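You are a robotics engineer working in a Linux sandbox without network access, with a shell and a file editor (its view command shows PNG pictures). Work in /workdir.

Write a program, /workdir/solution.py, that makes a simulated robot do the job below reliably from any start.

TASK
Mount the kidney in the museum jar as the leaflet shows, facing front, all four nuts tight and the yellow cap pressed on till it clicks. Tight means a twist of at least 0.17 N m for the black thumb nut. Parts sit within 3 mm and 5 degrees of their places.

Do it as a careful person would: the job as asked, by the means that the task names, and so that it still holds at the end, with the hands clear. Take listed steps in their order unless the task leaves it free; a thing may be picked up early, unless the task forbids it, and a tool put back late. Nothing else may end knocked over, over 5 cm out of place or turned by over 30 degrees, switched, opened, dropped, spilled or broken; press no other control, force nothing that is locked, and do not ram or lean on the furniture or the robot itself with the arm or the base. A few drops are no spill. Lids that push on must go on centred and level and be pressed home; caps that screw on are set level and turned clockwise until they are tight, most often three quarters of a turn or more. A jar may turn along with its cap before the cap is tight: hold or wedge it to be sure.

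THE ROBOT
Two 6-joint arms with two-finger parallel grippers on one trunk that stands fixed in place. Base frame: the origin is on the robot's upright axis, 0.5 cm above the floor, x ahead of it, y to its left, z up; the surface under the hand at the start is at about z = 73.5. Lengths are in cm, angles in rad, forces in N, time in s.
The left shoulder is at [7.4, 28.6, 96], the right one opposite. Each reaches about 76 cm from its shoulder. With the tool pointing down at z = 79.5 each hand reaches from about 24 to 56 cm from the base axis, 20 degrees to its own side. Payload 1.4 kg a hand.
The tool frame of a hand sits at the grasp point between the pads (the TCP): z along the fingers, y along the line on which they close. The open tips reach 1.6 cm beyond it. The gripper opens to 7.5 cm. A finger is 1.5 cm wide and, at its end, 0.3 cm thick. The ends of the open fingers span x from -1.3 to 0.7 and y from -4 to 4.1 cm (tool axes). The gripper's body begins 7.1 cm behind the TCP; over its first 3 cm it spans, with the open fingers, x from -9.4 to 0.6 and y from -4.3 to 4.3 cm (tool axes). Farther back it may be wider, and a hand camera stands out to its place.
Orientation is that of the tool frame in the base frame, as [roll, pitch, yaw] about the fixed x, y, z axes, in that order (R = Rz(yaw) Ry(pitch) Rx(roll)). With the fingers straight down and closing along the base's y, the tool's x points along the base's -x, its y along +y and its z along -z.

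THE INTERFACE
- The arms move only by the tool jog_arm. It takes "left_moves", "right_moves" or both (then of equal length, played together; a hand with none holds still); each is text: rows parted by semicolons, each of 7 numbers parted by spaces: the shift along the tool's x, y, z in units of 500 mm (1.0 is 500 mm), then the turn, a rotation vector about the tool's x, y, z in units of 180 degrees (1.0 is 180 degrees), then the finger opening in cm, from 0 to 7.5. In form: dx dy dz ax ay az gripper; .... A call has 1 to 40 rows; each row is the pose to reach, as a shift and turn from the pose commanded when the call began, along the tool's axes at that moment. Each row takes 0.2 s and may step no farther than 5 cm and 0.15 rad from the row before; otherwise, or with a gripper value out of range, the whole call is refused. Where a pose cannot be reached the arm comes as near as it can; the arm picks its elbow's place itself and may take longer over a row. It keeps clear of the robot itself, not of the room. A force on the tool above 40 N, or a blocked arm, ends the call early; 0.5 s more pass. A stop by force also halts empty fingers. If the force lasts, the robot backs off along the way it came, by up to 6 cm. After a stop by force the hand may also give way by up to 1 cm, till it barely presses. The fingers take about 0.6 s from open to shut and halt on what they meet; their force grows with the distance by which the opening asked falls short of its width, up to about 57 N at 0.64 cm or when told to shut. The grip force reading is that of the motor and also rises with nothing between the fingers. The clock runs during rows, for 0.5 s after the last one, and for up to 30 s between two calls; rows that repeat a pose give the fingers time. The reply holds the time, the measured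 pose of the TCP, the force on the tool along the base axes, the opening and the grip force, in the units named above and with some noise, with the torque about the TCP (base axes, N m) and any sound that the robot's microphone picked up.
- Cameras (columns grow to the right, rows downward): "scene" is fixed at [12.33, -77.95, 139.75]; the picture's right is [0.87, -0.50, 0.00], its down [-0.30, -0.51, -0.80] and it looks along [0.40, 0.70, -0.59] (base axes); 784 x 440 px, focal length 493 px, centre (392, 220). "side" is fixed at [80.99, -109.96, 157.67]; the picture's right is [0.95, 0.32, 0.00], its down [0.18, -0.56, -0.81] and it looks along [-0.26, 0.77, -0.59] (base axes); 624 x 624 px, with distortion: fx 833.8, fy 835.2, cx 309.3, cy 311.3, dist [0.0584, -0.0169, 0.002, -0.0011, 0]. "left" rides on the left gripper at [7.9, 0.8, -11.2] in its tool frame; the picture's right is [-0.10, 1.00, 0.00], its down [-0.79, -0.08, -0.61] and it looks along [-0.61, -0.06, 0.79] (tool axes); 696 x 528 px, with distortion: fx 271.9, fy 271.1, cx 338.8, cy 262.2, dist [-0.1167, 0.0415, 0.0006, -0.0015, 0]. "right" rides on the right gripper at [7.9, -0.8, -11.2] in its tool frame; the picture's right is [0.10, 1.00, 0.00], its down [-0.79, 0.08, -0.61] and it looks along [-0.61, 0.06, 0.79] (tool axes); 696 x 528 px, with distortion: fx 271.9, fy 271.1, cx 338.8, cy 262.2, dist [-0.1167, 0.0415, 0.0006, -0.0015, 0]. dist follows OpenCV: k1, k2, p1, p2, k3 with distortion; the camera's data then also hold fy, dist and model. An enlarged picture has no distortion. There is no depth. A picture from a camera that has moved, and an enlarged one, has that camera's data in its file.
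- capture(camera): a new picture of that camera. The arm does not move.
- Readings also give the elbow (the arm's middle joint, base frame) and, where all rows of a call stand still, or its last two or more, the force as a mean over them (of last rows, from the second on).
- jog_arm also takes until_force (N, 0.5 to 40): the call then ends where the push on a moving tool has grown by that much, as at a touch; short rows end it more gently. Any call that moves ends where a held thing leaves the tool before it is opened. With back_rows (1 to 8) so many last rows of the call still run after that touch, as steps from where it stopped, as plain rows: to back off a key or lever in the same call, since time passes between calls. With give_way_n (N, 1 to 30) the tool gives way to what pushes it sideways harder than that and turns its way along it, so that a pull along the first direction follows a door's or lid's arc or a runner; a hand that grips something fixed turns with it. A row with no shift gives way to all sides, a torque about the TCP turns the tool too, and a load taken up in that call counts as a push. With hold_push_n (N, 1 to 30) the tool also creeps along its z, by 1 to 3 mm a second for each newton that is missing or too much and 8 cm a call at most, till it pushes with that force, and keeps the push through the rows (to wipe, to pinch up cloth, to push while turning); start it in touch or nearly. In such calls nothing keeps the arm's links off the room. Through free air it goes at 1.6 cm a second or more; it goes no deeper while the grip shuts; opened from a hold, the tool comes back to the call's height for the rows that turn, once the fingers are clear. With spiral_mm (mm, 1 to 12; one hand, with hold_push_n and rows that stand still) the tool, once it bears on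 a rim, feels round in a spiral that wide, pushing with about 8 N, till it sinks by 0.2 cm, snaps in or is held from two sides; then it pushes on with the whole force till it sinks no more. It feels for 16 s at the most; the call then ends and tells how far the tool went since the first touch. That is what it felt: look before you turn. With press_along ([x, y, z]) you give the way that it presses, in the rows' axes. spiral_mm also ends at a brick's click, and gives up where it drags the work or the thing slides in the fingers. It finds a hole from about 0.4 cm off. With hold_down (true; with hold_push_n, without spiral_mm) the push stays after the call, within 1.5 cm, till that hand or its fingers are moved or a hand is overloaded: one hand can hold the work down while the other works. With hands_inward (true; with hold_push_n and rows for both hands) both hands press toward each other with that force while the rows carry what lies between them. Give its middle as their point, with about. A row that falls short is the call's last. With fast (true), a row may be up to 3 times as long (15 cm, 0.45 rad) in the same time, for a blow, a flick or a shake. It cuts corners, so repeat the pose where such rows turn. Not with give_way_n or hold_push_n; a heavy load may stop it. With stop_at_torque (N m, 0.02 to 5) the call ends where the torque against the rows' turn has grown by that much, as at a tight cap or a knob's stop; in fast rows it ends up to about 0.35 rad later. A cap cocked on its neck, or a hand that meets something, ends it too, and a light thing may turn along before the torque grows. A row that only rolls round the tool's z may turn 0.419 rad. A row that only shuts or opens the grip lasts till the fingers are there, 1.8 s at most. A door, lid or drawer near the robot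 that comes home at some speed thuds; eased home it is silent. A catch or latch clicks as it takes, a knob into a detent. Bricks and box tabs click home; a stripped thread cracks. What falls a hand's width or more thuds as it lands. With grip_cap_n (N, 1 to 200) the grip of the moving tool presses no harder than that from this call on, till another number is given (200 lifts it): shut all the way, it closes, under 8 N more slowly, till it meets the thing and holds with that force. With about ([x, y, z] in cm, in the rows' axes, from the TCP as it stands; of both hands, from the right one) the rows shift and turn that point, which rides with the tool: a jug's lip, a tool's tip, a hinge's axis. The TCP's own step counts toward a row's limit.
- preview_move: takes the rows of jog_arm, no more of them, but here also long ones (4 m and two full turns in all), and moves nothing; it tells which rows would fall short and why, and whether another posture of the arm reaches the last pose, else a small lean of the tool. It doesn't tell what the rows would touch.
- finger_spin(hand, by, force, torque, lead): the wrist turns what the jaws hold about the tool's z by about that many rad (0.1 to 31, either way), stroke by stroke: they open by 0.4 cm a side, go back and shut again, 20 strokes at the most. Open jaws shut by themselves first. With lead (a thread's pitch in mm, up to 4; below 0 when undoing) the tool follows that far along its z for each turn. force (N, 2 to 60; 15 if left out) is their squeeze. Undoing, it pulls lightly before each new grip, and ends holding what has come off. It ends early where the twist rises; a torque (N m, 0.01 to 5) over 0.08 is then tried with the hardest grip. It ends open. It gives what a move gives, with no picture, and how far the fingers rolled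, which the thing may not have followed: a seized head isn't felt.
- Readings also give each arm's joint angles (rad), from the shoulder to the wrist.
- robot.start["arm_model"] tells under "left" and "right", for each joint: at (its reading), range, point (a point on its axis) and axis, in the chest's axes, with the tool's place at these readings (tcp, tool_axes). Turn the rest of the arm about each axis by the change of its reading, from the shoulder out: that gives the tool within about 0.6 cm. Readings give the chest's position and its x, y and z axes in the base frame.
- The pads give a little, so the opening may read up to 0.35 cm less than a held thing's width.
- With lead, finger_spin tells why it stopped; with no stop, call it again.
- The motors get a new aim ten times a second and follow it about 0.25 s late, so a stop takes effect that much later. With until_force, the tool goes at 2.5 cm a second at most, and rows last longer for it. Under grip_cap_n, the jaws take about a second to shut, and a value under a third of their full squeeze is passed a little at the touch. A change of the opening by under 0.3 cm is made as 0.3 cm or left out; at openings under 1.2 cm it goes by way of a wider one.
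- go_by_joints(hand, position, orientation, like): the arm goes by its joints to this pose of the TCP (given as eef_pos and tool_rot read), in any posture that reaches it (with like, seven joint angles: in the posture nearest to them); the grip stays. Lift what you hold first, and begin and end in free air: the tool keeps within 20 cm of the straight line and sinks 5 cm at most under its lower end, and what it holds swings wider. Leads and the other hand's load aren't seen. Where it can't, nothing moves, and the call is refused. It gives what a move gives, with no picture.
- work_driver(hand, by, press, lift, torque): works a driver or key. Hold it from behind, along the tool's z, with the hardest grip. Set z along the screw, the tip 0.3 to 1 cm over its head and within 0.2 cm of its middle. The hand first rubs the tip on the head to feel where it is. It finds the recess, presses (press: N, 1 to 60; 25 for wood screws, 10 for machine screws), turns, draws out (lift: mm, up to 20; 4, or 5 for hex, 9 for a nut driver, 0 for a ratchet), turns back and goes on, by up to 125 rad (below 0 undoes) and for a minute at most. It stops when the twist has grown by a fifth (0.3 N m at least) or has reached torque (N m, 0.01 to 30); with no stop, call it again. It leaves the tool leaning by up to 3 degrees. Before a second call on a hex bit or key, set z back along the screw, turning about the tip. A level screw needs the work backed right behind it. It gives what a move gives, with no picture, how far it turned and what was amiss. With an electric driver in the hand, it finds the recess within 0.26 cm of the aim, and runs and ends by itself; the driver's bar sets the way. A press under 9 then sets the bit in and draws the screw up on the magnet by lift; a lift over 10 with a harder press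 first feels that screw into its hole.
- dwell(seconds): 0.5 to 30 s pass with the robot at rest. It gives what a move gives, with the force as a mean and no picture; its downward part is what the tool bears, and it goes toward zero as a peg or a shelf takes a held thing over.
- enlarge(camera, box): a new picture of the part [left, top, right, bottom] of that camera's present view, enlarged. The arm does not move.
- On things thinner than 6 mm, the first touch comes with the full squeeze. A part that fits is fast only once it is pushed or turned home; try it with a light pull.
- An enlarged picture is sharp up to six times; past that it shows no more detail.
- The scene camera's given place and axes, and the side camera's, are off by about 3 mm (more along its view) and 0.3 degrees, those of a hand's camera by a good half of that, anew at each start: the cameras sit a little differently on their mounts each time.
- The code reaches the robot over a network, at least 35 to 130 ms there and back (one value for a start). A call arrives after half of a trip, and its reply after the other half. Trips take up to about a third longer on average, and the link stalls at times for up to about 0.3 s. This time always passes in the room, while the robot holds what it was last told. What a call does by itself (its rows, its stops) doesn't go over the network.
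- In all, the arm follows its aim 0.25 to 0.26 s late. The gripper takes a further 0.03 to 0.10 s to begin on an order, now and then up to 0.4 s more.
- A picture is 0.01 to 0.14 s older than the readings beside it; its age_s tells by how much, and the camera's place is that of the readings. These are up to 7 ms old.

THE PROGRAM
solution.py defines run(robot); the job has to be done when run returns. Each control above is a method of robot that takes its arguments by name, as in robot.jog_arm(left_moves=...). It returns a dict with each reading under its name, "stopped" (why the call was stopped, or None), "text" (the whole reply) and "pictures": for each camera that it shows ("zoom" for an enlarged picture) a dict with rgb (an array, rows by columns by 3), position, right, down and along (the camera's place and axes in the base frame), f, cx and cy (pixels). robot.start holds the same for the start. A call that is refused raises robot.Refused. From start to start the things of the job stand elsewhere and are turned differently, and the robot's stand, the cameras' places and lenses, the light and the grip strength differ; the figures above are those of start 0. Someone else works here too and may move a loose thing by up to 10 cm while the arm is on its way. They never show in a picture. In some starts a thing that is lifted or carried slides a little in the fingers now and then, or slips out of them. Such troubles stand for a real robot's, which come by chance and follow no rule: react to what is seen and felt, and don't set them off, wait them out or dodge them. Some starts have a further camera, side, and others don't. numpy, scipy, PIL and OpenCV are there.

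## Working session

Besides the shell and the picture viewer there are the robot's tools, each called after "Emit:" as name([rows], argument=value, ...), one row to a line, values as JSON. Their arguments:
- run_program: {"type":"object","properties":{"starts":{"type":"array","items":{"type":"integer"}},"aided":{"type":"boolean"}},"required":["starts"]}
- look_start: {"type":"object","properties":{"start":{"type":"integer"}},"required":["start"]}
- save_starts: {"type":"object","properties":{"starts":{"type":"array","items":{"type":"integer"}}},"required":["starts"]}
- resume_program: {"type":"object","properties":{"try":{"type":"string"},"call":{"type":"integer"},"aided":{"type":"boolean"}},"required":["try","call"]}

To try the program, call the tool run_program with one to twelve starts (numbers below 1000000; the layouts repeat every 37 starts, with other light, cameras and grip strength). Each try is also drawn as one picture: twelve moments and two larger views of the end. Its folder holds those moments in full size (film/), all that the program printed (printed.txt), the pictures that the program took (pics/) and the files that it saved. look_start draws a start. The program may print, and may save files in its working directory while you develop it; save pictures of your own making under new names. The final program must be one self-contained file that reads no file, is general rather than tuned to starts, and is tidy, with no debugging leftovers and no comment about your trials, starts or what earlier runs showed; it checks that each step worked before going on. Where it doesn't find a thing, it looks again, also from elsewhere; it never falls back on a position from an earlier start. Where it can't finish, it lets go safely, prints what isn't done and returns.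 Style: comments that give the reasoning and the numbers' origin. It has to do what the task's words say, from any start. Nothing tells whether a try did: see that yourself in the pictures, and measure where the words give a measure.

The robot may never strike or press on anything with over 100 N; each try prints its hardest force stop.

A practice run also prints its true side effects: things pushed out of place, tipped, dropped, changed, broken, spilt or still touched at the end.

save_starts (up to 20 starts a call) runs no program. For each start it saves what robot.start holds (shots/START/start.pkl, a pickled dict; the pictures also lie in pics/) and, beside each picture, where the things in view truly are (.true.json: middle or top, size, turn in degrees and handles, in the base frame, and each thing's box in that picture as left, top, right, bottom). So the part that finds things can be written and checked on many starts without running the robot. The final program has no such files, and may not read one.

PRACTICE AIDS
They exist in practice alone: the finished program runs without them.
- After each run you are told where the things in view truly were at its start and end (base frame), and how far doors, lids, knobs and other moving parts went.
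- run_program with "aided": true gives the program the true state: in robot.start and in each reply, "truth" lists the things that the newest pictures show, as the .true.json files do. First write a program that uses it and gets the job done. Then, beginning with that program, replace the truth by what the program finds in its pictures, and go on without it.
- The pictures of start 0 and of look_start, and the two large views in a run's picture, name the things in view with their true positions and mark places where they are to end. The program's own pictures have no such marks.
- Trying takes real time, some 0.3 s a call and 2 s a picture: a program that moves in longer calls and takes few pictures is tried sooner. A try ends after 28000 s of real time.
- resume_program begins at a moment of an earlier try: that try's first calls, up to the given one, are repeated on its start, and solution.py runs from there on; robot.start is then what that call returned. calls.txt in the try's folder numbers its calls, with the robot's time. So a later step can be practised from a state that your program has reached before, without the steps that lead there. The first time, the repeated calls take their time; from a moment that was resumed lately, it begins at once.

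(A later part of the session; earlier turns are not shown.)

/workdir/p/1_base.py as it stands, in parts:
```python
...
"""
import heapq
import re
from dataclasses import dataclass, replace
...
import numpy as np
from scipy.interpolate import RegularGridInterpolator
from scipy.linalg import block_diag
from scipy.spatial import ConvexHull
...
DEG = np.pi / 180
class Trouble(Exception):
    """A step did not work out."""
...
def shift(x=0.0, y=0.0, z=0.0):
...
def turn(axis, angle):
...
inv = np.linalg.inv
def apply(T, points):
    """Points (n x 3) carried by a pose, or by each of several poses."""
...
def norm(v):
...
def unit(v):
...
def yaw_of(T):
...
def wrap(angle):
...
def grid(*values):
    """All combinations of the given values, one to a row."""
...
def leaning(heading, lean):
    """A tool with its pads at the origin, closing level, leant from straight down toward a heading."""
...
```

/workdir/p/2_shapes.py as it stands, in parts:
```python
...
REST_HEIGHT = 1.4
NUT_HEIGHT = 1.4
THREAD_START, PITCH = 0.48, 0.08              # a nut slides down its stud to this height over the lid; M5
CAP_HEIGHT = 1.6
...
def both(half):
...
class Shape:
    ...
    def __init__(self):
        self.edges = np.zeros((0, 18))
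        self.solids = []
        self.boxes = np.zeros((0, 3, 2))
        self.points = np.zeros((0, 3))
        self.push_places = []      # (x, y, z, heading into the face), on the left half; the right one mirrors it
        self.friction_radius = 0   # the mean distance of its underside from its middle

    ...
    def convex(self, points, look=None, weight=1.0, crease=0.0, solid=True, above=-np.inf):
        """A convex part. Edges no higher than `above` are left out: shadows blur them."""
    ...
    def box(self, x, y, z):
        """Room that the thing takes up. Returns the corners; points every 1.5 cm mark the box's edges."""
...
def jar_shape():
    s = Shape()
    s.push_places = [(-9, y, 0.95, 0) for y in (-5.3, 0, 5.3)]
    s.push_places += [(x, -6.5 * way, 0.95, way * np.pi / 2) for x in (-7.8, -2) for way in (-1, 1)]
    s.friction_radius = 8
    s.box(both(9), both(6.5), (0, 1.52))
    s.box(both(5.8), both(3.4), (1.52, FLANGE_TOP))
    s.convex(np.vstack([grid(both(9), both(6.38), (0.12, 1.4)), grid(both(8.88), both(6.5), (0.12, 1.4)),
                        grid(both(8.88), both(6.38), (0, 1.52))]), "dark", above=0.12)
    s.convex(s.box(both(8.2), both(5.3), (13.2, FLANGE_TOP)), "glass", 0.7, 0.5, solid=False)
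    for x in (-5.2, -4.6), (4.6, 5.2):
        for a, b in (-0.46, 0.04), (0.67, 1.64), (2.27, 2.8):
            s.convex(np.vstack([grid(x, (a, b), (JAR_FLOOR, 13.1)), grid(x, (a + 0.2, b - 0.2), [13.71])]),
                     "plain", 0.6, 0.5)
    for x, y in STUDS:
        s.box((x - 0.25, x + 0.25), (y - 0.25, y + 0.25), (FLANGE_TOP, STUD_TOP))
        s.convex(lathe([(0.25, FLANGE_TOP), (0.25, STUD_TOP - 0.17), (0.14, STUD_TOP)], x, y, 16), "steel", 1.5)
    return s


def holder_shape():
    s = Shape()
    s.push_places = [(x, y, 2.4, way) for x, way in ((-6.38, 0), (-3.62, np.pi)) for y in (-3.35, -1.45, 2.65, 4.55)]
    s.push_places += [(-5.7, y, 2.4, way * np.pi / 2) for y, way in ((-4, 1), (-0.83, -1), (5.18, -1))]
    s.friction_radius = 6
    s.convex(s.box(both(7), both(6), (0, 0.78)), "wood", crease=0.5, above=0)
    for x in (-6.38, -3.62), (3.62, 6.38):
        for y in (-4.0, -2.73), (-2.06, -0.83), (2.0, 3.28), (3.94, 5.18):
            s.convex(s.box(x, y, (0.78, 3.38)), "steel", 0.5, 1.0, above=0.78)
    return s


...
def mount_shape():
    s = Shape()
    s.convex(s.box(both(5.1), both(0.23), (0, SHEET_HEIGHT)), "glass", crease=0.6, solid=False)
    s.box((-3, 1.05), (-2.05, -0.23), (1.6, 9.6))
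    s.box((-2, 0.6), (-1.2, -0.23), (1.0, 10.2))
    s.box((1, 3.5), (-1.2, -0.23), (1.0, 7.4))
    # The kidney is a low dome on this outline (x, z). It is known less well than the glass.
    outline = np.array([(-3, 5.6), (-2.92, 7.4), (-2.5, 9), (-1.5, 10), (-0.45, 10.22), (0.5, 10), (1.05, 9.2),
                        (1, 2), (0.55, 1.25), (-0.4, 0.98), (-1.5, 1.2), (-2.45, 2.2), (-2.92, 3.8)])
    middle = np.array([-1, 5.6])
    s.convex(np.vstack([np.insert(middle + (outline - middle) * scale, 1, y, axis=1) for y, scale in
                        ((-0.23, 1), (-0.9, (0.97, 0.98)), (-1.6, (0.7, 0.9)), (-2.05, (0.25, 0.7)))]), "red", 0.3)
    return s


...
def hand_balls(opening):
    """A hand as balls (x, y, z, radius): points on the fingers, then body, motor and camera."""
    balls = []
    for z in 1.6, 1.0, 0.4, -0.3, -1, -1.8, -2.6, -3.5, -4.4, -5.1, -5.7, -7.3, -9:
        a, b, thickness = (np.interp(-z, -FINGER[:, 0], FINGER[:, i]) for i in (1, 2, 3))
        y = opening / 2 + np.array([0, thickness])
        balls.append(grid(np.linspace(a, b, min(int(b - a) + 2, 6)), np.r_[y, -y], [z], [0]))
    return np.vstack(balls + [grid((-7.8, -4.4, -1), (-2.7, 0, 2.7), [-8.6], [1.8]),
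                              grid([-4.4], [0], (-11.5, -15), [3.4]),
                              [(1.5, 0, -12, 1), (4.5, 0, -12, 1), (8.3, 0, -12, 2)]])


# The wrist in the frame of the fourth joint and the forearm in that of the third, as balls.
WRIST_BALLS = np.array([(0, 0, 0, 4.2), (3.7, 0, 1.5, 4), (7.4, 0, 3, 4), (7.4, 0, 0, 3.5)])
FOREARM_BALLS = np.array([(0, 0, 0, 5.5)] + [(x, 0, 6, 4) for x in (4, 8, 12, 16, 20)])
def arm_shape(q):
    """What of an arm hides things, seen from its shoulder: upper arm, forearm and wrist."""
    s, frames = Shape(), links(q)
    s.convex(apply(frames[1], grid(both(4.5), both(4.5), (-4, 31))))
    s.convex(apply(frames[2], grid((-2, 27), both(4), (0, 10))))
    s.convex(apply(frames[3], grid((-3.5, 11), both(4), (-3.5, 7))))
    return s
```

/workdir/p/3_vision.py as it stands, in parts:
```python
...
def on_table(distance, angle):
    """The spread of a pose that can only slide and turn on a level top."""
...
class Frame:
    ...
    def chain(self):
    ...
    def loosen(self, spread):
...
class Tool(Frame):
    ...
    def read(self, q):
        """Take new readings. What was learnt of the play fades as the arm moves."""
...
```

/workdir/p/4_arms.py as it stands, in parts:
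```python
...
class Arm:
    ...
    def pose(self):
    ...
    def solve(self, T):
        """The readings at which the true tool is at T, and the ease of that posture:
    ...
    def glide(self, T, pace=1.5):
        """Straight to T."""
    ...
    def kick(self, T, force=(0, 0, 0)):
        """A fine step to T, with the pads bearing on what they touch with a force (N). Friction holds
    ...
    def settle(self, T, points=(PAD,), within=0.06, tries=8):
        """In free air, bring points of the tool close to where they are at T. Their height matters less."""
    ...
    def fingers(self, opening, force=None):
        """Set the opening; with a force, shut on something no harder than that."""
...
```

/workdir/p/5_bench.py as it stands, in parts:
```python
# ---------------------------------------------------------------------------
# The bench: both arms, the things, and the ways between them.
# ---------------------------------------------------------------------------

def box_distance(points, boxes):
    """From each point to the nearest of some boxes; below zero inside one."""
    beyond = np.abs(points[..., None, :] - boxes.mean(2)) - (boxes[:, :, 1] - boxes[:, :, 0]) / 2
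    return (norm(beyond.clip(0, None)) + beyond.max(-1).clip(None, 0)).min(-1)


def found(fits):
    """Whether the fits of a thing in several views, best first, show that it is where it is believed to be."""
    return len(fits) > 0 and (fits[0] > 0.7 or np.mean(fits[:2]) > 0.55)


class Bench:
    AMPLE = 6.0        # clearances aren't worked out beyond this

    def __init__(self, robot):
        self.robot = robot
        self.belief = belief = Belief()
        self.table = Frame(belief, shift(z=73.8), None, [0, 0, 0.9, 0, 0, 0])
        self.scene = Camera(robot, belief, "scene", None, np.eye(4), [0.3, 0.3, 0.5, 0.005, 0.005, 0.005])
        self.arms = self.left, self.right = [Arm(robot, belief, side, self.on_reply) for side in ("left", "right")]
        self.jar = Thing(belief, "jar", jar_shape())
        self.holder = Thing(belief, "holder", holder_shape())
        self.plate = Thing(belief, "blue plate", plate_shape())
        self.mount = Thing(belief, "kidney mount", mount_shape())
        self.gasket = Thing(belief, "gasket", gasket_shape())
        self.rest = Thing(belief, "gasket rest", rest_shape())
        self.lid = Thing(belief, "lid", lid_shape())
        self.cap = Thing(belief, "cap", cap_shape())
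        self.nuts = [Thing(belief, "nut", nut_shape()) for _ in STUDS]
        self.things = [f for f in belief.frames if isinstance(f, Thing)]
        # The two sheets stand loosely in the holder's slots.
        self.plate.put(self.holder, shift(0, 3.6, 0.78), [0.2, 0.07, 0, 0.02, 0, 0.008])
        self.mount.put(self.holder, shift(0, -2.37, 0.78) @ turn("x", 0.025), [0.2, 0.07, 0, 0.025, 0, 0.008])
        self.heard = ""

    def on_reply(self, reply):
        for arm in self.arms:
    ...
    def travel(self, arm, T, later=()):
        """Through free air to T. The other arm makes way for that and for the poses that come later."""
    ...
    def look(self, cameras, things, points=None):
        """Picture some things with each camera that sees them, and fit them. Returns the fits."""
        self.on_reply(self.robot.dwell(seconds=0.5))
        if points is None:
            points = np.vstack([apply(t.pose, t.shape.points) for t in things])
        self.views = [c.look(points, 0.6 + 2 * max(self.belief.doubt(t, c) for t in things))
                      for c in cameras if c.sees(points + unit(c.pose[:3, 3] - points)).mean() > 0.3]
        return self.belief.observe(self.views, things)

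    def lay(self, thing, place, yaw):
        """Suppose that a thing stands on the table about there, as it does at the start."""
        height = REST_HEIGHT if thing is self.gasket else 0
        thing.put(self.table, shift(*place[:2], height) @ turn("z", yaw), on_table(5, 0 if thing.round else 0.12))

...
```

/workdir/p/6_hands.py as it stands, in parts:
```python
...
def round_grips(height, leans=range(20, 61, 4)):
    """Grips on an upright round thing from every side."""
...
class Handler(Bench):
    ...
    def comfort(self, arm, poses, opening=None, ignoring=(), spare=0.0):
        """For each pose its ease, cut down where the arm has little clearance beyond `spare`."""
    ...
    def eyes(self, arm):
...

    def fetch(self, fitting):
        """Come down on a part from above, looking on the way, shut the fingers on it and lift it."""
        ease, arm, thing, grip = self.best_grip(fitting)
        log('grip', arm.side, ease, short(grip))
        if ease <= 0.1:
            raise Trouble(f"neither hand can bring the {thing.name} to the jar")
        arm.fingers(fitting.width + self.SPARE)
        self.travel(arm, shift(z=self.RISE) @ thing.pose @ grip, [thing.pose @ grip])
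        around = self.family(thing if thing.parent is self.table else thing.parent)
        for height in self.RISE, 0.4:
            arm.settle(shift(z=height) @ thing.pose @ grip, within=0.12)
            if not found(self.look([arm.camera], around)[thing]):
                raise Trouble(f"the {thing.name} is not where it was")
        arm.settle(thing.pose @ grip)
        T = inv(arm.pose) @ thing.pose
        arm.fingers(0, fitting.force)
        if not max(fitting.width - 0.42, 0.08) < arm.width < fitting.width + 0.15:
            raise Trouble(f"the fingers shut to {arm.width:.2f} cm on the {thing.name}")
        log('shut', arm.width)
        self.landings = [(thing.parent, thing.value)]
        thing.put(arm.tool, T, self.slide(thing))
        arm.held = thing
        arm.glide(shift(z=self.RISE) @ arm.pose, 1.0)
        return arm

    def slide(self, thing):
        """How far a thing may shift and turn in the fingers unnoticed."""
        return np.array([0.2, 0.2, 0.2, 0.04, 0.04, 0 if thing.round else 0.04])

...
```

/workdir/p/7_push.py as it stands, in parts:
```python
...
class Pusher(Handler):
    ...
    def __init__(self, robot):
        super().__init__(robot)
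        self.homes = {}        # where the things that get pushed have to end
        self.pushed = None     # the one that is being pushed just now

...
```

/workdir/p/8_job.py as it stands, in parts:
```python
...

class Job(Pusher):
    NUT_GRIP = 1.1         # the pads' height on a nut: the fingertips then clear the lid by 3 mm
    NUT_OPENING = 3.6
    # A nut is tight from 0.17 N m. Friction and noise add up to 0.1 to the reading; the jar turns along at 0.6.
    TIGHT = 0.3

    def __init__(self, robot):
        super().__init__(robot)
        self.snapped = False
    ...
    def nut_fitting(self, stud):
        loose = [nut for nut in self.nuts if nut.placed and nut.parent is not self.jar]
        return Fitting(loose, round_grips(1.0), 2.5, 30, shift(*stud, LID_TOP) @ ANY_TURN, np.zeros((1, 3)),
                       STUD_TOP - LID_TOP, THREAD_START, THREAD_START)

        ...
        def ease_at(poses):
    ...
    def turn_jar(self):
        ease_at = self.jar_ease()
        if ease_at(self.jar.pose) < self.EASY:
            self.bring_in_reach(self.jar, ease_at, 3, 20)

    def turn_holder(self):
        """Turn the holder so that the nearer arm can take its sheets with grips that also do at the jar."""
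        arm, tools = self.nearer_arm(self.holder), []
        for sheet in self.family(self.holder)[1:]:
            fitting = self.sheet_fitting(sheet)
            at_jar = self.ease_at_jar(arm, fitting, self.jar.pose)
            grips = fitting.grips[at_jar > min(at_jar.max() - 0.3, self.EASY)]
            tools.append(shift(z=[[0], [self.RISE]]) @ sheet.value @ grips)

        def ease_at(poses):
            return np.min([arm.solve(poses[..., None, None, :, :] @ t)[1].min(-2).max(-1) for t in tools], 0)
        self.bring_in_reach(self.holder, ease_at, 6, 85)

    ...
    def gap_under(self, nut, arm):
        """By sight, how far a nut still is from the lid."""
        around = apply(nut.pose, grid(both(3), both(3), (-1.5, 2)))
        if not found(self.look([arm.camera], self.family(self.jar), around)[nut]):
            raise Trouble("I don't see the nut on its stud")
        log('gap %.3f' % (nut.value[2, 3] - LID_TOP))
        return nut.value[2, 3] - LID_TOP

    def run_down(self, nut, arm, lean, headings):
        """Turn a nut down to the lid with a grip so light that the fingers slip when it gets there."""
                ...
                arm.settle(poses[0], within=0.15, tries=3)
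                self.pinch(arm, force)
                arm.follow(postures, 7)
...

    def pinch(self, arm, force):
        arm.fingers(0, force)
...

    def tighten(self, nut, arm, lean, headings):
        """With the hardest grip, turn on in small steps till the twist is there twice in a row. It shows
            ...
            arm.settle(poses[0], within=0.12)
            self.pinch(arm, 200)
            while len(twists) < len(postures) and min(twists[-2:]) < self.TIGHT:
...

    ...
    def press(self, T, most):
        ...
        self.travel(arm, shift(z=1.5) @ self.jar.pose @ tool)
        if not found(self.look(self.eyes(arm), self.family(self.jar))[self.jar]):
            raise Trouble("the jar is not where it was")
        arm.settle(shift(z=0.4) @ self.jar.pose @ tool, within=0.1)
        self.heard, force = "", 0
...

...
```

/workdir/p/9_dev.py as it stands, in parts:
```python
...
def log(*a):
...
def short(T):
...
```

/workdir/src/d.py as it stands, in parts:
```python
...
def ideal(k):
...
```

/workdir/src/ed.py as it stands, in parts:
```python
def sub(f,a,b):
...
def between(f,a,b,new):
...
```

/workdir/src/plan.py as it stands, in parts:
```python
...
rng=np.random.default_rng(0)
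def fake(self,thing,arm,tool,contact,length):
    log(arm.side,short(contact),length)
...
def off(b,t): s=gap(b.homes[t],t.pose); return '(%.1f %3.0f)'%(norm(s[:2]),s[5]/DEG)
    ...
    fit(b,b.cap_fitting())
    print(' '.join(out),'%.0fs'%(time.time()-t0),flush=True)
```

View /workdir/v/a.jpg

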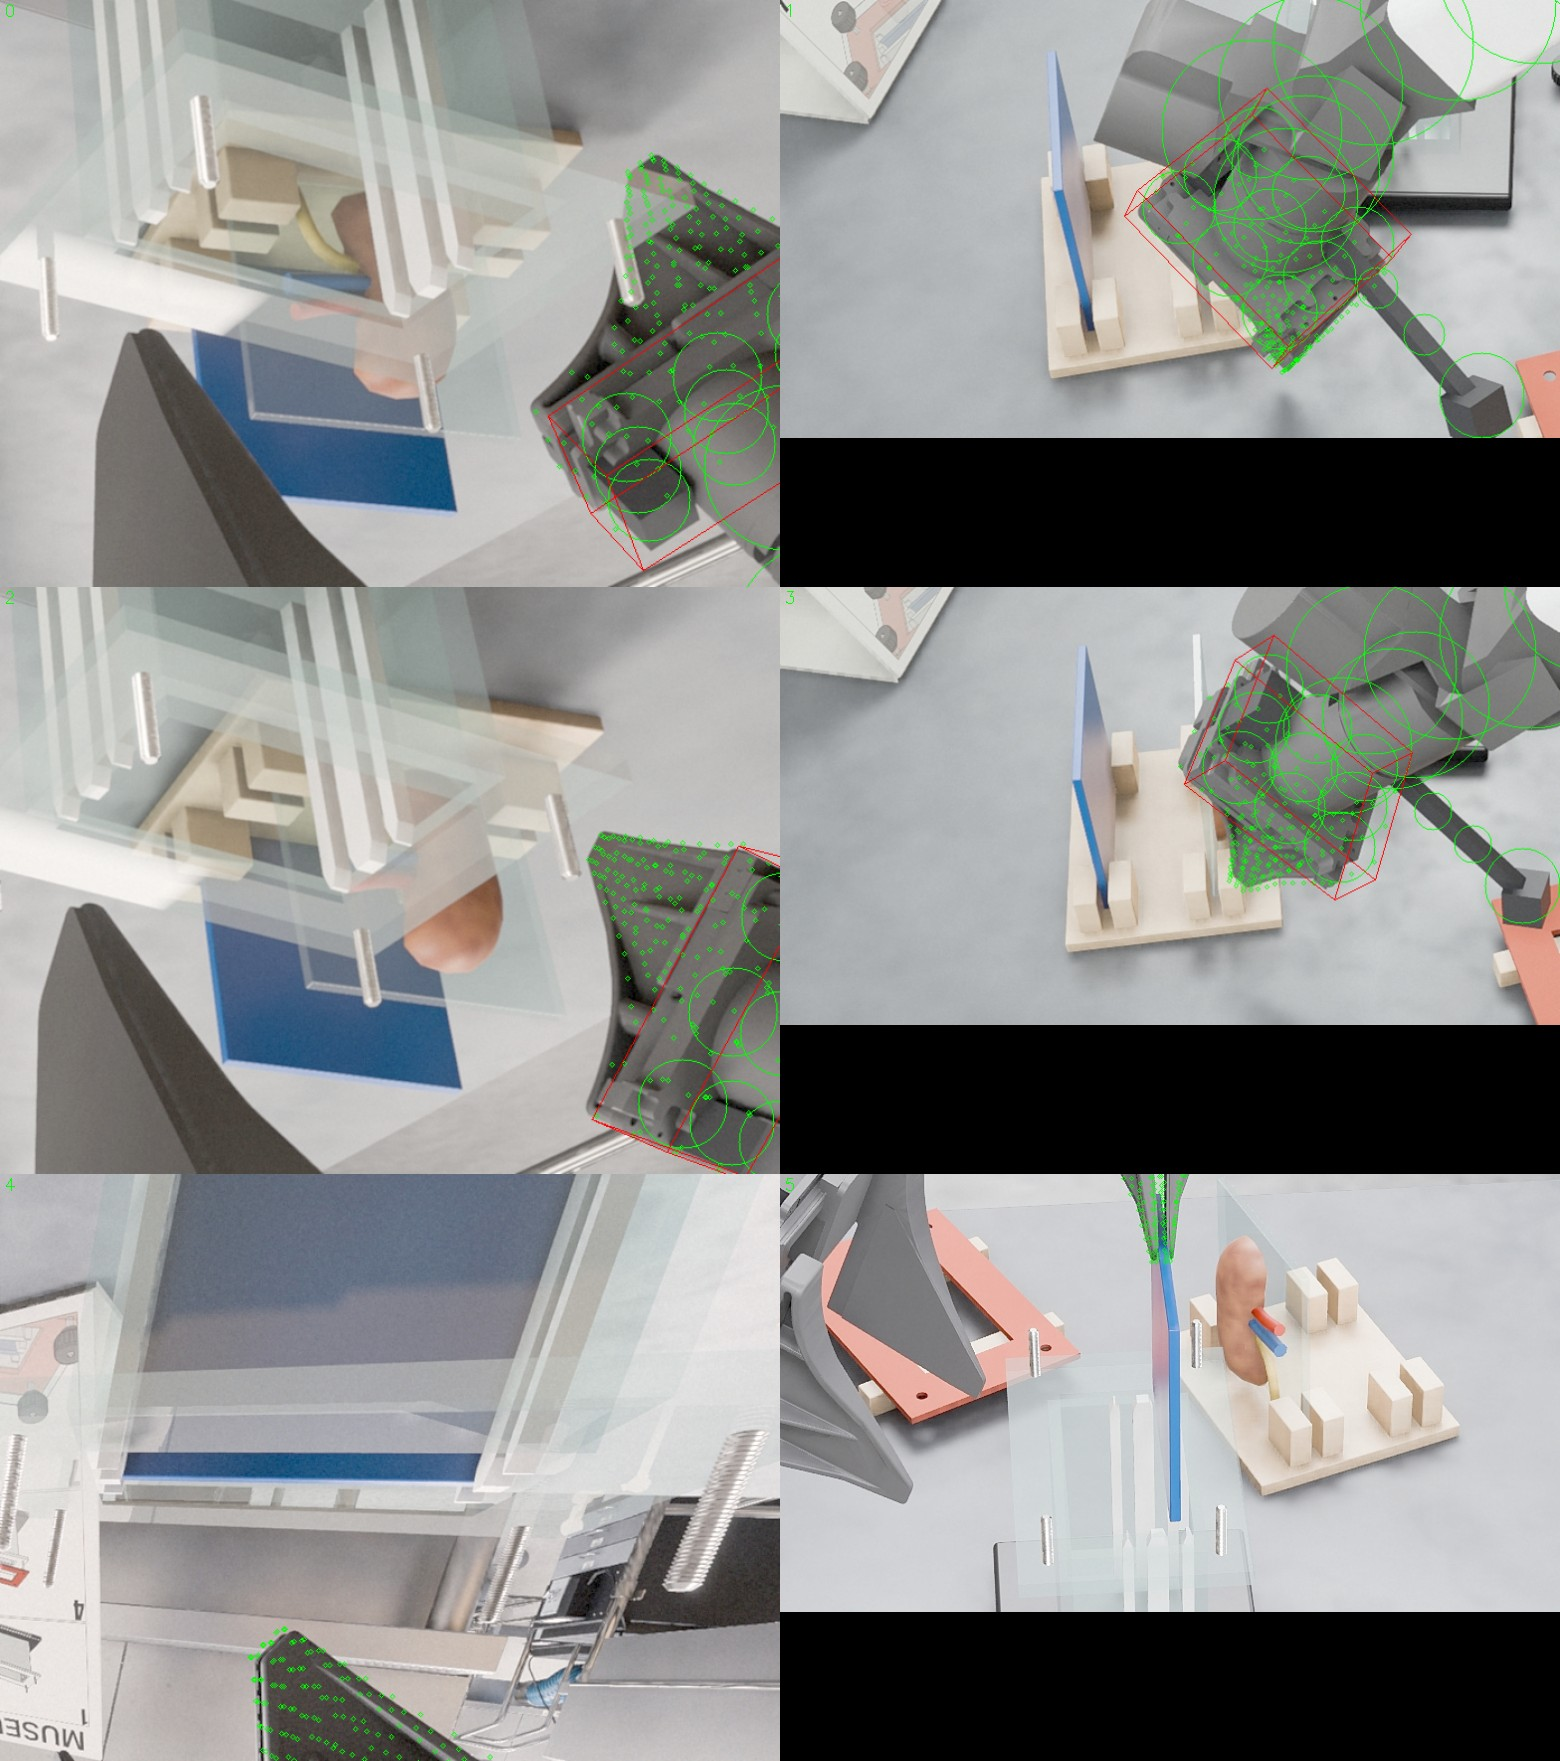

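```bash
cd /workdir && cp -r p /tmp/p_push && python3 - <<'E'
exec(open('src/ed.py').read())
sub('1_base.py','import heapq\n','')
sub('1_base.py','from scipy.interpolate import RegularGridInterpolator\n','')
between('2_shapes.py','        self.push_places = []','\n    def add','')
between('2_shapes.py','    s.push_places = [(-9','    s.box(both(9)','')
between('2_shapes.py','    s.push_places = [(x, y, 2.4','    s.convex(s.box(both(7)','')
sub('2_shapes.py','''    s.box((-3, 1.05), (-2.05, -0.23), (1.6, 9.6))
''','''    for half, depth in (2.0, 0.9), (1.7, 1.35), (1.3, 2.05):
        s.box((-1 - half, -1 + half), (-depth, -0.23), (1.6, 9.6))
''')
sub('2_shapes.py','(7.4, 0, 3, 4), (7.4, 0, 0, 3.5)])','(7.4, 0, 0, 3.5), (7.4, 0, 3, 4), (7.4, 0, 6.5, 4)])')
sub('2_shapes.py','both(4), (-3.5, 7))','both(4), (-3.5, 10))')
sub('2_shapes.py','''    return np.vstack(balls + [grid((-7.8, -4.4, -1), (-2.7, 0, 2.7), [-8.6], [1.8]),
''','''    return np.vstack(balls + [grid((-7.8, -4.4, -1), (-2.7, 0, 2.7), [-8.6], [1.8]),
                              grid((-8.8, -6, -2.8, 0), both(3.7), [-7.7], [0.8]),
''')
open('p/7_push.py','w').write('''# ---------------------------------------------------------------------------
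# Sliding things on the table. The wrists bend too little to take the sheets
# from any side, so the holder, and at times the jar, is turned toward the arm
# first, and afterwards put back.
# ---------------------------------------------------------------------------

def slid(T, steps):
    """A pose on the table after steps of x, y and yaw."""
    x, y, yaw = np.moveaxis(steps, -1, 0)
    return shift(x, y) @ T @ turn("z", yaw)


def slide_between(A, B):
    return np.concatenate([(B - A)[..., :2, 3], wrap(yaw_of(B) - yaw_of(A))[..., None]], -1)


ARC = np.array([1, 1, 7])      # weighs such a step: a turn counts as its arc at the edge of the holder or jar


class Slider(Handler):
    def __init__(self, robot):
        super().__init__(robot)
        self.homes = {}        # where the things that get slid have to end
        self.sliding = None    # the one that is being slid just now

    def handles(self, thing):
        """Grips to slide a thing by, its width there, and the shift from which the fingers come."""
        side, lean = grid(both(1), np.arange(22, 62, 3) * DEG).T
        if thing is self.jar:      # across the flange, at either end
            return shift(6.7 * side, 0, 13.65) @ leaning(np.pi / 2, lean), 3.0, shift(z=2)
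        return shift(5 * side, -3.75, 2.8) @ leaning(np.pi / 2, lean), 2.76, shift(0, -1.7, 0.8)     # a front block

    def space(self, thing, poses):
        """For each of some poses of a thing, its clearance from the other things."""
        points = apply(poses, thing.shape.points)
        return np.min([box_distance(apply(inv(t.pose), points), t.shape.boxes).min(-1)
                       for t in self.things if t.known and thing not in t.chain()], 0)

    def plan_slide(self, thing, goals, merits):
        """The step to the best of some goals that a hand can slide a thing to, with that arm and its grip."""
        grips, width, approach = self.handles(thing)
        steps, family, options = slide_between(thing.pose, goals), self.family(thing), []
        for arm in self.arms:
            at_first = np.min([self.comfort(arm, thing.pose @ T @ grips, width + 0.5, [thing], -0.05)
                               for T in (np.eye(4), approach)], 0)
            usable = grips[at_first > 0.4]
            at_last = arm.solve(goals[:, None] @ usable)[1]
            options += [(merits[i] + 0.01 * min(ease.max(), 3), steps[i], arm, usable[ease > self.EASY])
                        for i, ease in enumerate(at_last) if (ease > self.EASY).any()]
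        for _, step, arm, usable in sorted(options, key=lambda option: -option[0]):
            path = slid(thing.pose, np.linspace(step, 0, 5))
            space = self.space(thing, path)
            if space.min() < min(space[-1] - 0.01, 1.0):
                continue
            ease = np.full(len(usable), np.inf)
            for T in path[0] @ approach, *path:
                left = ease > 0.4
                ease[left] = np.minimum(ease[left], self.comfort(arm, T @ usable[left], width + 0.5, family, 0.5))
            if ease.max() > 0.4:
                return step, arm, usable[ease.argmax()]
        return None

    def slide(self, thing, step, arm, grip):
        """Take hold of a thing and slide it by a step. The soft arm has to be told ahead of where it is."""
        (_, width, approach), family = self.handles(thing), self.family(thing)
        arm.fingers(width + 0.7)
        self.travel(arm, thing.pose @ approach @ grip, slid(thing.pose, np.linspace(0, step, 3)) @ grip)
        for within in 0.15, 0.08:
            arm.settle(thing.pose @ approach @ grip, within=within)
            self.confirm(thing, [arm.camera], family)
        arm.settle(thing.pose @ approach @ grip, within=0.1)
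        arm.glide(thing.pose @ grip, 0.5)
        arm.settle(thing.pose @ grip, within=0.1, tries=4)
        start, on_tool = thing.pose, inv(arm.pose) @ thing.pose
        self.pinch(arm, thing, width, 50)
        self.sliding = thing
        thing.loosen(on_table(0.4, 0.05))
        length, told, gone = norm(step * ARC), 0, 0
        # A lead of 2.5 cm is more than twice what the jar takes: then the thing is up against something.
        while gone < length - 0.15 and told < gone + 2.5:
            told += np.clip(length - gone, 0.25, 0.6)
            T = slid(start, step * told / length) @ inv(on_tool)
            if arm.solve(T)[1] < 0.05:
                break
            arm.kick(T)
            done = slide_between(start, arm.pose @ on_tool)
            thing.value = inv(self.table.pose) @ slid(start, done)
            gone = (done * ARC) @ unit(step * ARC)
            log('slide %.1f %.1f of %.1f' % (told, gone, length), short(inv(start) @ arm.pose @ on_tool), arm.width, arm.torque)
        arm.glide(arm.pose)
        arm.fingers(width + 0.6)
        arm.glide(thing.pose @ approach @ inv(thing.pose) @ arm.pose, 0.7)
        self.confirm(thing, self.eyes(arm), family)
        self.sliding = None

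    def slide_to_best(self, thing, goals, merit):
        """Slide a thing till none of the goals has much more merit than where it stands."""
        merits = merit(goals)
        for _ in range(4):
            better = merits > merit(thing.pose) + 0.7
            plan = better.any() and self.plan_slide(thing, goals[better], merits[better])
            log('plan', thing.name, merit(thing.pose), merits.max(), plan and (plan[0] * [1, 1, 57.3], plan[1].side, short(plan[2])))
            if not plan:
                break
            self.slide(thing, *plan)

    def round_home(self, thing, distance, angle):
        """Poses within these limits of where a thing stood. The jar is only turned: held by
        its top, it would tip sooner than slide."""
        x, y, _ = slide_between(self.homes[thing], thing.pose)
        places = ([x], [y]) if thing is self.jar else [np.linspace(-distance, distance, 9)] * 2
        steps = grid(*places, np.arange(-angle, angle + 1, 4) * DEG)
        return slid(self.homes[thing], steps[(norm(steps[:, :2]) <= distance) | (thing is self.jar)])

    def bring_in_reach(self, thing, ease_at, distance, angle):
        """Move a thing, as little as will do and within these limits, to where the work on it is easy."""
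        def merit(poses):
            return 2.5 * np.tanh(ease_at(poses).clip(0, None) / 1.2) + ease_at(poses).clip(None, 0) \\
                - 0.1 * norm(slide_between(self.homes[thing], poses) * ARC)
        self.slide_to_best(thing, self.round_home(thing, distance, angle), merit)

    def put_back(self, thing, share):
        """Things may end 5 cm and 30 degrees from where they stood. Bring one back if it is over a share of that."""
        def far(poses):
            step = slide_between(self.homes[thing], poses)
            return np.maximum(norm(step[..., :2]) / 5, abs(step[..., 2]) / (30 * DEG))

        if far(thing.pose) > share:
            self.slide_to_best(thing, self.round_home(thing, 4, 24), lambda poses: -2 * far(poses))
        if far(thing.pose) > 0.92:
            raise Trouble(f"I can't get the {thing.name} back to its place")


''')
import os; os.rename('p/7_push.py','p/7_slide.py')
for f in '6_hands.py','8_job.py':
    s=open('p/'+f).read().replace('self.slide(','self.slip(').replace('def slide(','def slip(').replace('Job(Pusher)','Job(Slider)').replace('self.pushed','self.sliding'); open('p/'+f,'w').write(s)
between('8_job.py','    def pinch','    def tighten','')
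sub('8_job.py','self.pinch(arm, force)','self.pinch(arm, nut, NUT_WIDTH, force)')
sub('8_job.py','self.pinch(arm, 200)','self.pinch(arm, nut, NUT_WIDTH, 200)')
sub('8_job.py','round_grips(1.0), 2.5, 30','round_grips(1.0), NUT_WIDTH, 30')
sub('2_shapes.py','NUT_HEIGHT = 1.4\n','NUT_HEIGHT, NUT_WIDTH = 1.4, 2.5\n')
sub('8_job.py','''        if not found(self.look([arm.camera], self.family(self.jar), around)[nut]):
            raise Trouble("I don't see the nut on its stud")
''','''        self.confirm(nut, [arm.camera], self.family(self.jar), around)
''')
sub('8_job.py','''        if not found(self.look(self.eyes(arm), self.family(self.jar))[self.jar]):
            raise Trouble("the jar is not where it was")
''','''        self.confirm(self.jar, self.eyes(arm), self.family(self.jar))
''')
sub('6_hands.py','''            if not found(self.look([arm.camera], around)[thing]):
                raise Trouble(f"the {thing.name} is not where it was")
''','''            self.confirm(thing, [arm.camera], around)
''')
sub('6_hands.py','''        arm.fingers(0, fitting.force)
        if not max(fitting.width - 0.42, 0.08) < arm.width < fitting.width + 0.15:
            raise Trouble(f"the fingers shut to {arm.width:.2f} cm on the {thing.name}")
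''','''        self.pinch(arm, thing, fitting.width, fitting.force)
''')
sub('6_hands.py','''    def fetch(''','''    def pinch(self, arm, thing, width, force):
        """Shut the fingers on a thing. Their pads give, so the opening reads a little under its width."""
        arm.fingers(0, force)
        if not max(width - 0.45, 0.08) < arm.width < width + 0.2:
            raise Trouble(f"the fingers shut to {arm.width:.2f} cm on the {thing.name}")

    def fetch(''')
sub('5_bench.py','''    def lay(''','''    def confirm(self, thing, cameras, things, points=None):
        """Look, and make sure that one of the things is about where it was believed to be."""
        if not found(self.look(cameras, things, points)[thing]):
            raise Trouble(f"I don't see the {thing.name} where it should be")

    def lay(''')
sub('5_bench.py','.mean() > 0.3]','.mean() > 0.15]')
sub('8_job.py','self.bring_in_reach(self.holder, ease_at, 6, 85)','self.bring_in_reach(self.holder, ease_at, 8, 84)')
sub('8_job.py','self.bring_in_reach(self.jar, ease_at, 3, 20)','self.bring_in_reach(self.jar, ease_at, 0, 36)')
s=open('src/plan.py').read()
i=s.index('def fake'); j=s.index('def off')
s=s[:i]+'''def fake(self,thing,step,arm,grip):
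    thing.value=slid(thing.value,step+rng.normal(size=3)*[.25,.25,.02]); out.append('%s%s%.0f'%(arm.side[0],'+-'[int(grip[0,3]<0)],np.arccos(-grip[2,2])/DEG))
Slider.slide=fake
'''+s[j:]
s=s.replace("    print(' '.join(out)","    b.put_back(b.jar,.85); out.append(off(b,b.jar))\n    print(' '.join(out)")
open('src/plan.py','w').write(s)
E
cat > pl <<'E'
#!/bin/bash
export OMP_NUM_THREADS=1; cd /workdir; (timeout 560 python3 src/plan.py $(seq 0 18) > /tmp/a.txt 2>&1 & timeout 560 python3 src/plan.py $(seq 19 36) > /tmp/b.txt 2>&1; wait); cat /tmp/a.txt /tmp/b.txt | sed 's/(0.0 *-\?0)//g'
E
chmod +x pl; ./pl
```

```text
 0 J2.0 2.0 H FAIL r75:2.5/2.9   r38:1.7/6.8 r24:9.3/3.1 | l36L128 r20R216 r24R152 r32L152 r24:3.4/4.4  6s
 1 J2.0 2.0 H l66:5.0/3.8 l60:6.1/3.9   r38:1.7/1.7 r40:3.1/3.5 | l40L112 r20R168 r32R120 r24R144 r28:3.4/3.4  4s
 2 J1.2 1.2 H FAIL l72:2.7/3.6   r35:1.7/1.9 r36:3.5/3.1 | l36L128 r20R152 r36R128 l28L152 r36:3.2/3.9  6s
 3 J2.4 2.4 H FAIL FAIL   l15:1.8/2.0 r36:3.8/3.2 | l24L152 r24R152 r36R128 l20L200 r36:4.0/3.4  9s
 4 J2.4 2.4 H FAIL FAIL   l15:1.8/2.6 r44:9.6/3.4 | l20L160 l28L144 l36L112 l20L216 l32:3.4/7.6  10s
 5 J-0.6 l-49 (0.0 -11)0.6 H l60:6.2/3.8 l54:7.4/3.9   l33:1.7/1.9 FAIL | l36L136 r32R128 r48R88 r40L152 r44:6.6/3.4 (0.0 -11) 4s
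 6 J1.1 1.1 H FAIL FAIL   l30:1.7/1.7 r52:5.0/3.6 | l36L128 l32L128 l44R96 l20L160 l40:3.2/7.6  5s
 7 J2.0 2.0 H FAIL l72:3.0/4.1   l20:1.8/2.2 r32:6.1/3.2 | l28L144 r20R176 r28R136 l20L192 r32:3.7/4.4  8s
 8 J0.9 0.9 H FAIL FAIL   l55:1.3/1.9 r48:4.9/3.5 | l48L96 r28R136 r44R104 r40L128 r40:7.3/3.3  4s
 9 J0.1 0.1 H FAIL FAIL   l52:1.7/1.5 r56:0.7/0.3 | l44L104 r36R128 r48R80 r48L136 r48:5.6/3.3  5s
10 J1.4 1.4 H l87:0.9/1.4 l72:3.1/3.2   l28:1.7/2.1 r36:12.7/3.4 | l32L128 r20R160 r32R128 l32L168 r36:3.3/4.6  5s
11 J2.0 2.0 H r75:2.2/3.0 l66:3.8/3.2   r15:1.8/3.0 r20:10.2/3.2 | r32R128 r20R216 r20R160 r20L152 r20:10.8/4.2  4s
12 J1.5 1.5 H l87:1.2/1.3 l78:2.2/2.0   r30:1.7/6.1 r24:10.8/3.1 | r36L112 r20R216 r20R152 r28L152 r24:3.5/4.3  5s
13 J1.6 1.6 H l57:4.1/3.4 l51:7.3/3.5   l25:1.8/1.9 r32:4.6/3.3 | l28L144 r20R168 r32R128 r36L176 r32:3.1/3.8  5s
14 J-4.2 l-52 (0.1  24)1.2 H FAIL FAIL   l40:1.7/1.8 r40:6.2/3.2 | l40L112 r28R144 r44R104 l28L144 r40:6.8/3.7 (0.1  24) 7s
15 J-5.8 l-58 (0.4  27)1.0 H FAIL l84:1.3/4.9   l48:1.6/2.3 r44:11.9/3.2 | l44L104 r32R136 r48R96 r36L128 r40:9.8/3.0 (0.4  27) 6s
16 J1.8 1.8 H FAIL l69:3.4/4.3   l25:1.8/2.1 r32:9.8/3.0 | l32L128 r20R160 r32R136 l36L184 l28:3.2/3.0  7s
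17 J1.6 1.6 H FAIL FAIL   l23:1.8/2.0 r40:3.9/3.5 | l28L144 r20R160 r36R120 l20L184 r36:7.3/4.6  8s
18 J1.1 1.1 H l84:2.5/1.2 l84:2.5/1.1   r20:1.8/3.0 r28:10.2/3.1 | r40L104 r20R200 r24R144 r28L136 r28:5.7/4.6  5s
19 J2.5 2.5 H FAIL FAIL   l18:1.8/2.0 r36:10.0/3.2 | l28L144 r20R152 r32R136 l20L192 l28:3.1/5.4  8s
20 J1.2 1.2 H FAIL FAIL   l33:1.7/1.8 r36:3.9/3.9 | l36L128 r20R168 r32R128 l24L152 r36:4.2/4.6  7s
21 J1.5 1.5 H FAIL r75:2.6/2.9   r35:1.7/1.8 r36:7.5/3.5 | l40L120 r20R160 r36R120 l28L144 r32:4.1/3.1  5s
22 J1.2 1.2 H l84:0.6/2.4 l75:2.3/2.2   r35:1.7/1.8 r40:3.5/5.0 | l44L104 r20R160 r36R120 r36L136 r36:3.6/4.1  5s
23 J1.1 1.1 H FAIL l78:2.4/3.0   r25:1.8/3.9 r52:0.5/4.8 | r36R104 r20R208 r24R144 r24R144 r24:3.8/3.8  5s
24 J0.0 l-61 (0.0   9)0.7 H FAIL FAIL   r55:1.3/1.1 r40:3.1/4.6 | l48L88 r24R144 r40R112 r36L128 r36:3.8/3.0 (0.0   9) 5s
25 J3.6 3.6 H FAIL l42:3.8/3.1   l15:1.8/3.4 r52:4.7/3.9 | l20L168 l20L176 l28L136 l40L208 r44:4.0/3.0  8s
26 J3.2 3.2 H FAIL l36:0.3/0.7   l15:1.8/3.3 l40:3.9/4.8 | l20L168 l20L192 l28L136 l36L216 l24:3.0/6.7  9s
27 J-3.0 l-55 (0.1   4)-0.8 H FAIL FAIL   l55:1.3/1.6 r56:1.0/1.3 | l44L104 l40R120 r48R72 l36L136 l44:3.6/4.5 (0.1   4) 5s
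28 J1.2 1.2 H FAIL FAIL   l43:1.7/2.1 r32:11.5/3.0 | l40L120 r20R168 r32R128 l32L152 r32:4.2/3.2  5s
29 J1.6 1.6 H r72:2.1/4.6 r69:3.0/5.1   l33:1.7/2.2 r24:10.4/3.0 | l36L128 r20R200 r24R152 l24L160 r24:3.9/3.3  5s
30 J1.6 1.6 H r84:0.7/2.1 r75:0.8/4.0   r28:1.7/4.1 r28:3.1/3.7 | r40L112 r20R192 r28R144 r28L144 r28:4.9/4.2  5s
31 J0.1 l-58 (0.4  19)1.3 H FAIL FAIL   r45:1.7/2.0 r32:3.3/3.5 | l44L104 r20R160 r36R120 r28R144 r32:3.5/3.7 (0.4  19) 6s
32 J2.0 2.0 H r78:1.3/2.6 r72:3.6/3.3   l20:1.8/2.3 r36:9.1/3.3 | l28L144 r20R160 r36R128 l32L200 r36:9.0/4.6  5s
33 J1.4 1.4 H r69:3.2/3.8 r60:2.9/5.4   r18:1.8/3.8 r20:7.9/3.2 | r28R136 r20R216 r20R176 r20R184 r20:9.6/5.3  4s
34 J2.4 2.4 H FAIL FAIL   l20:1.8/2.1 r40:11.3/3.2 | l28L136 l24L152 r36R120 l32L192 r40:4.0/3.6  7s
35 J1.4 1.4 H FAIL l75:2.3/2.8   l33:1.7/1.8 r52:5.3/2.6 | l36L120 l32L128 l44R80 l32L160 r52:1.3/2.7  5s
36 J1.4 1.4 H FAIL FAIL   l35:1.7/1.9 r40:11.6/3.1 | l36L120 r24R144 r40R120 l32L160 r40:7.0/3.5  5s
```

```bash
cd /workdir && cat > src/e6.py <<'E'
exec(open('/workdir/src/d.py').read())
b=ideal(3); G,w,ap=b.handles(b.holder); hand=hand_balls(3.3)
for g in G:
    d=box_distance(apply(inv(b.mount.value)@g,hand[:,:3]),b.mount.shape.boxes)-hand[:,3]
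    print(short(g),'%.2f'%d.min(),hand[d.argmin()],apply(inv(b.mount.value)@g,hand[:,:3])[d.argmin()], b.left.solve(b.holder.pose@g)[1].round(1), b.comfort(b.left,(b.holder.pose@g)[None],3.3,b.family(b.holder),.5))
E
python3 src/e6.py
```

```text
(-5.00 -4.17 3.71 | -180.0 22.0 -90.0) -0.80 [-2.42 -3.8  -5.1   0.  ] [-1.2  -1.25  8.6 ] 2.5 [2.52]
(-5.00 -4.22 3.69 | -180.0 25.0 -90.0) -0.70 [-2.84 -3.5  -4.4   0.  ] [-1.5  -0.93  8.12] 3.8 [3.83]
(-5.00 -4.26 3.66 | -180.0 28.0 -90.0) -0.80 [-2.84 -3.5  -4.4   0.  ] [-1.5  -1.25  8.13] 5.1 [5.14]
(-5.00 -4.31 3.63 | -180.0 31.0 -90.0) -0.53 [-2.74 -2.84 -2.6   0.  ] [-2.16 -0.76  6.51] 6.4 [6.43]
(-5.00 -4.35 3.60 | -180.0 34.0 -90.0) -0.62 [-4.07 -3.5  -4.4   0.  ] [-1.5  -0.85  8.77] 7.7 [7.7]
(-5.00 -4.39 3.57 | -180.0 37.0 -90.0) -0.80 [-4.07 -3.5  -4.4   0.  ] [-1.5  -1.2   8.78] 9.0 [8.95]
(-5.00 -4.43 3.53 | 180.0 40.0 -90.0) -0.54 [-3.61 -2.84 -2.6   0.  ] [-2.16 -0.79  7.09] 10.2 [10.17]
(-5.00 -4.47 3.50 | 180.0 43.0 -90.0) -0.47 [-4.4  -3.17 -3.5   0.  ] [-1.83 -1.06  8.31] 11.4 [11.35]
(-5.00 -4.50 3.46 | 180.0 46.0 -90.0) -0.47 [-4.4  -3.17 -3.5   0.  ] [-1.83 -1.39  8.31] 12.4 [12.36]
(-5.00 -4.54 3.42 | 180.0 49.0 -90.0) -0.33 [-4.4  -3.17 -3.5   0.  ] [-1.83 -1.72  8.3 ] 12.5 [10.11]
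(-5.00 -4.57 3.38 | 180.0 52.0 -90.0) -0.14 [-3.61 -2.84 -2.6   0.  ] [-2.16 -1.85  7.09] 11.7 [6.89]
(-5.00 -4.60 3.33 | 180.0 55.0 -90.0) 0.03 [-1.   -1.97  1.    0.  ] [-3.03 -0.76  2.82] 10.6 [3.67]
(-5.00 -4.62 3.29 | 180.0 58.0 -90.0) 0.03 [-1.   -1.97  1.    0.  ] [-3.03 -0.81  2.85] 9.5 [0.43]
(-5.00 -4.65 3.24 | 180.0 61.0 -90.0) 0.03 [-1.   -1.97  1.    0.  ] [-3.03 -0.85  2.87] 8.5 [-2.8]
(5.00 -4.17 3.71 | -180.0 22.0 -90.0) -0.39 [-1.09  2.18 -0.3   0.  ] [ 2.82 -0.81  3.64] 1.8 [1.77]
(5.00 -4.22 3.69 | -180.0 25.0 -90.0) -0.41 [-1.67  2.3  -1.    0.  ] [ 2.7  -0.64  4.53] 3.1 [3.07]
(5.00 -4.26 3.66 | -180.0 28.0 -90.0) -0.45 [-2.1   2.57 -1.8   0.  ] [ 2.43 -0.75  5.47] 4.4 [4.36]
(5.00 -4.31 3.63 | -180.0 31.0 -90.0) -0.44 [-2.74  2.84 -2.6   0.  ] [ 2.16 -0.76  6.51] 5.6 [4.48]
(5.00 -4.35 3.60 | -180.0 34.0 -90.0) -0.35 [-0.55  1.87  1.6   0.  ] [ 3.13 -0.58  1.82] 6.9 [3.54]
(5.00 -4.39 3.57 | -180.0 37.0 -90.0) -0.34 [-0.55  1.87  1.6   0.  ] [ 3.13 -0.57  1.86] 8.1 [2.97]
(5.00 -4.43 3.53 | 180.0 40.0 -90.0) -0.47 [-2.45  2.3  -1.    0.  ] [ 2.7  -0.7   5.11] 9.3 [1.95]
(5.00 -4.47 3.50 | 180.0 43.0 -90.0) -0.45 [-1.45  2.06  0.4   0.  ] [ 2.94 -0.68  3.43] 10.5 [0.5]
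(5.00 -4.50 3.46 | 180.0 46.0 -90.0) -0.45 [-1.45  2.06  0.4   0.  ] [ 2.94 -0.75  3.46] 11.6 [-0.59]
(5.00 -4.54 3.42 | 180.0 49.0 -90.0) -0.46 [-1.    1.97  1.    0.  ] [ 3.03 -0.69  2.76] 12.2 [-1.21]
(5.00 -4.57 3.38 | 180.0 52.0 -90.0) -0.47 [-1.    1.97  1.    0.  ] [ 3.03 -0.73  2.79] 12.0 [-1.33]
(5.00 -4.60 3.33 | 180.0 55.0 -90.0) -0.44 [-1.    1.97  1.    0.  ] [ 3.03 -0.76  2.82] 11.0 [-1.03]
(5.00 -4.62 3.29 | 180.0 58.0 -90.0) -0.39 [-1.    1.97  1.    0.  ] [ 3.03 -0.81  2.85] 9.9 [-0.56]
(5.00 -4.65 3.24 | 180.0 61.0 -90.0) -0.37 [-0.05  1.87  1.6   0.  ] [ 3.13 -0.81  1.75] 8.9 [-2.8]
```

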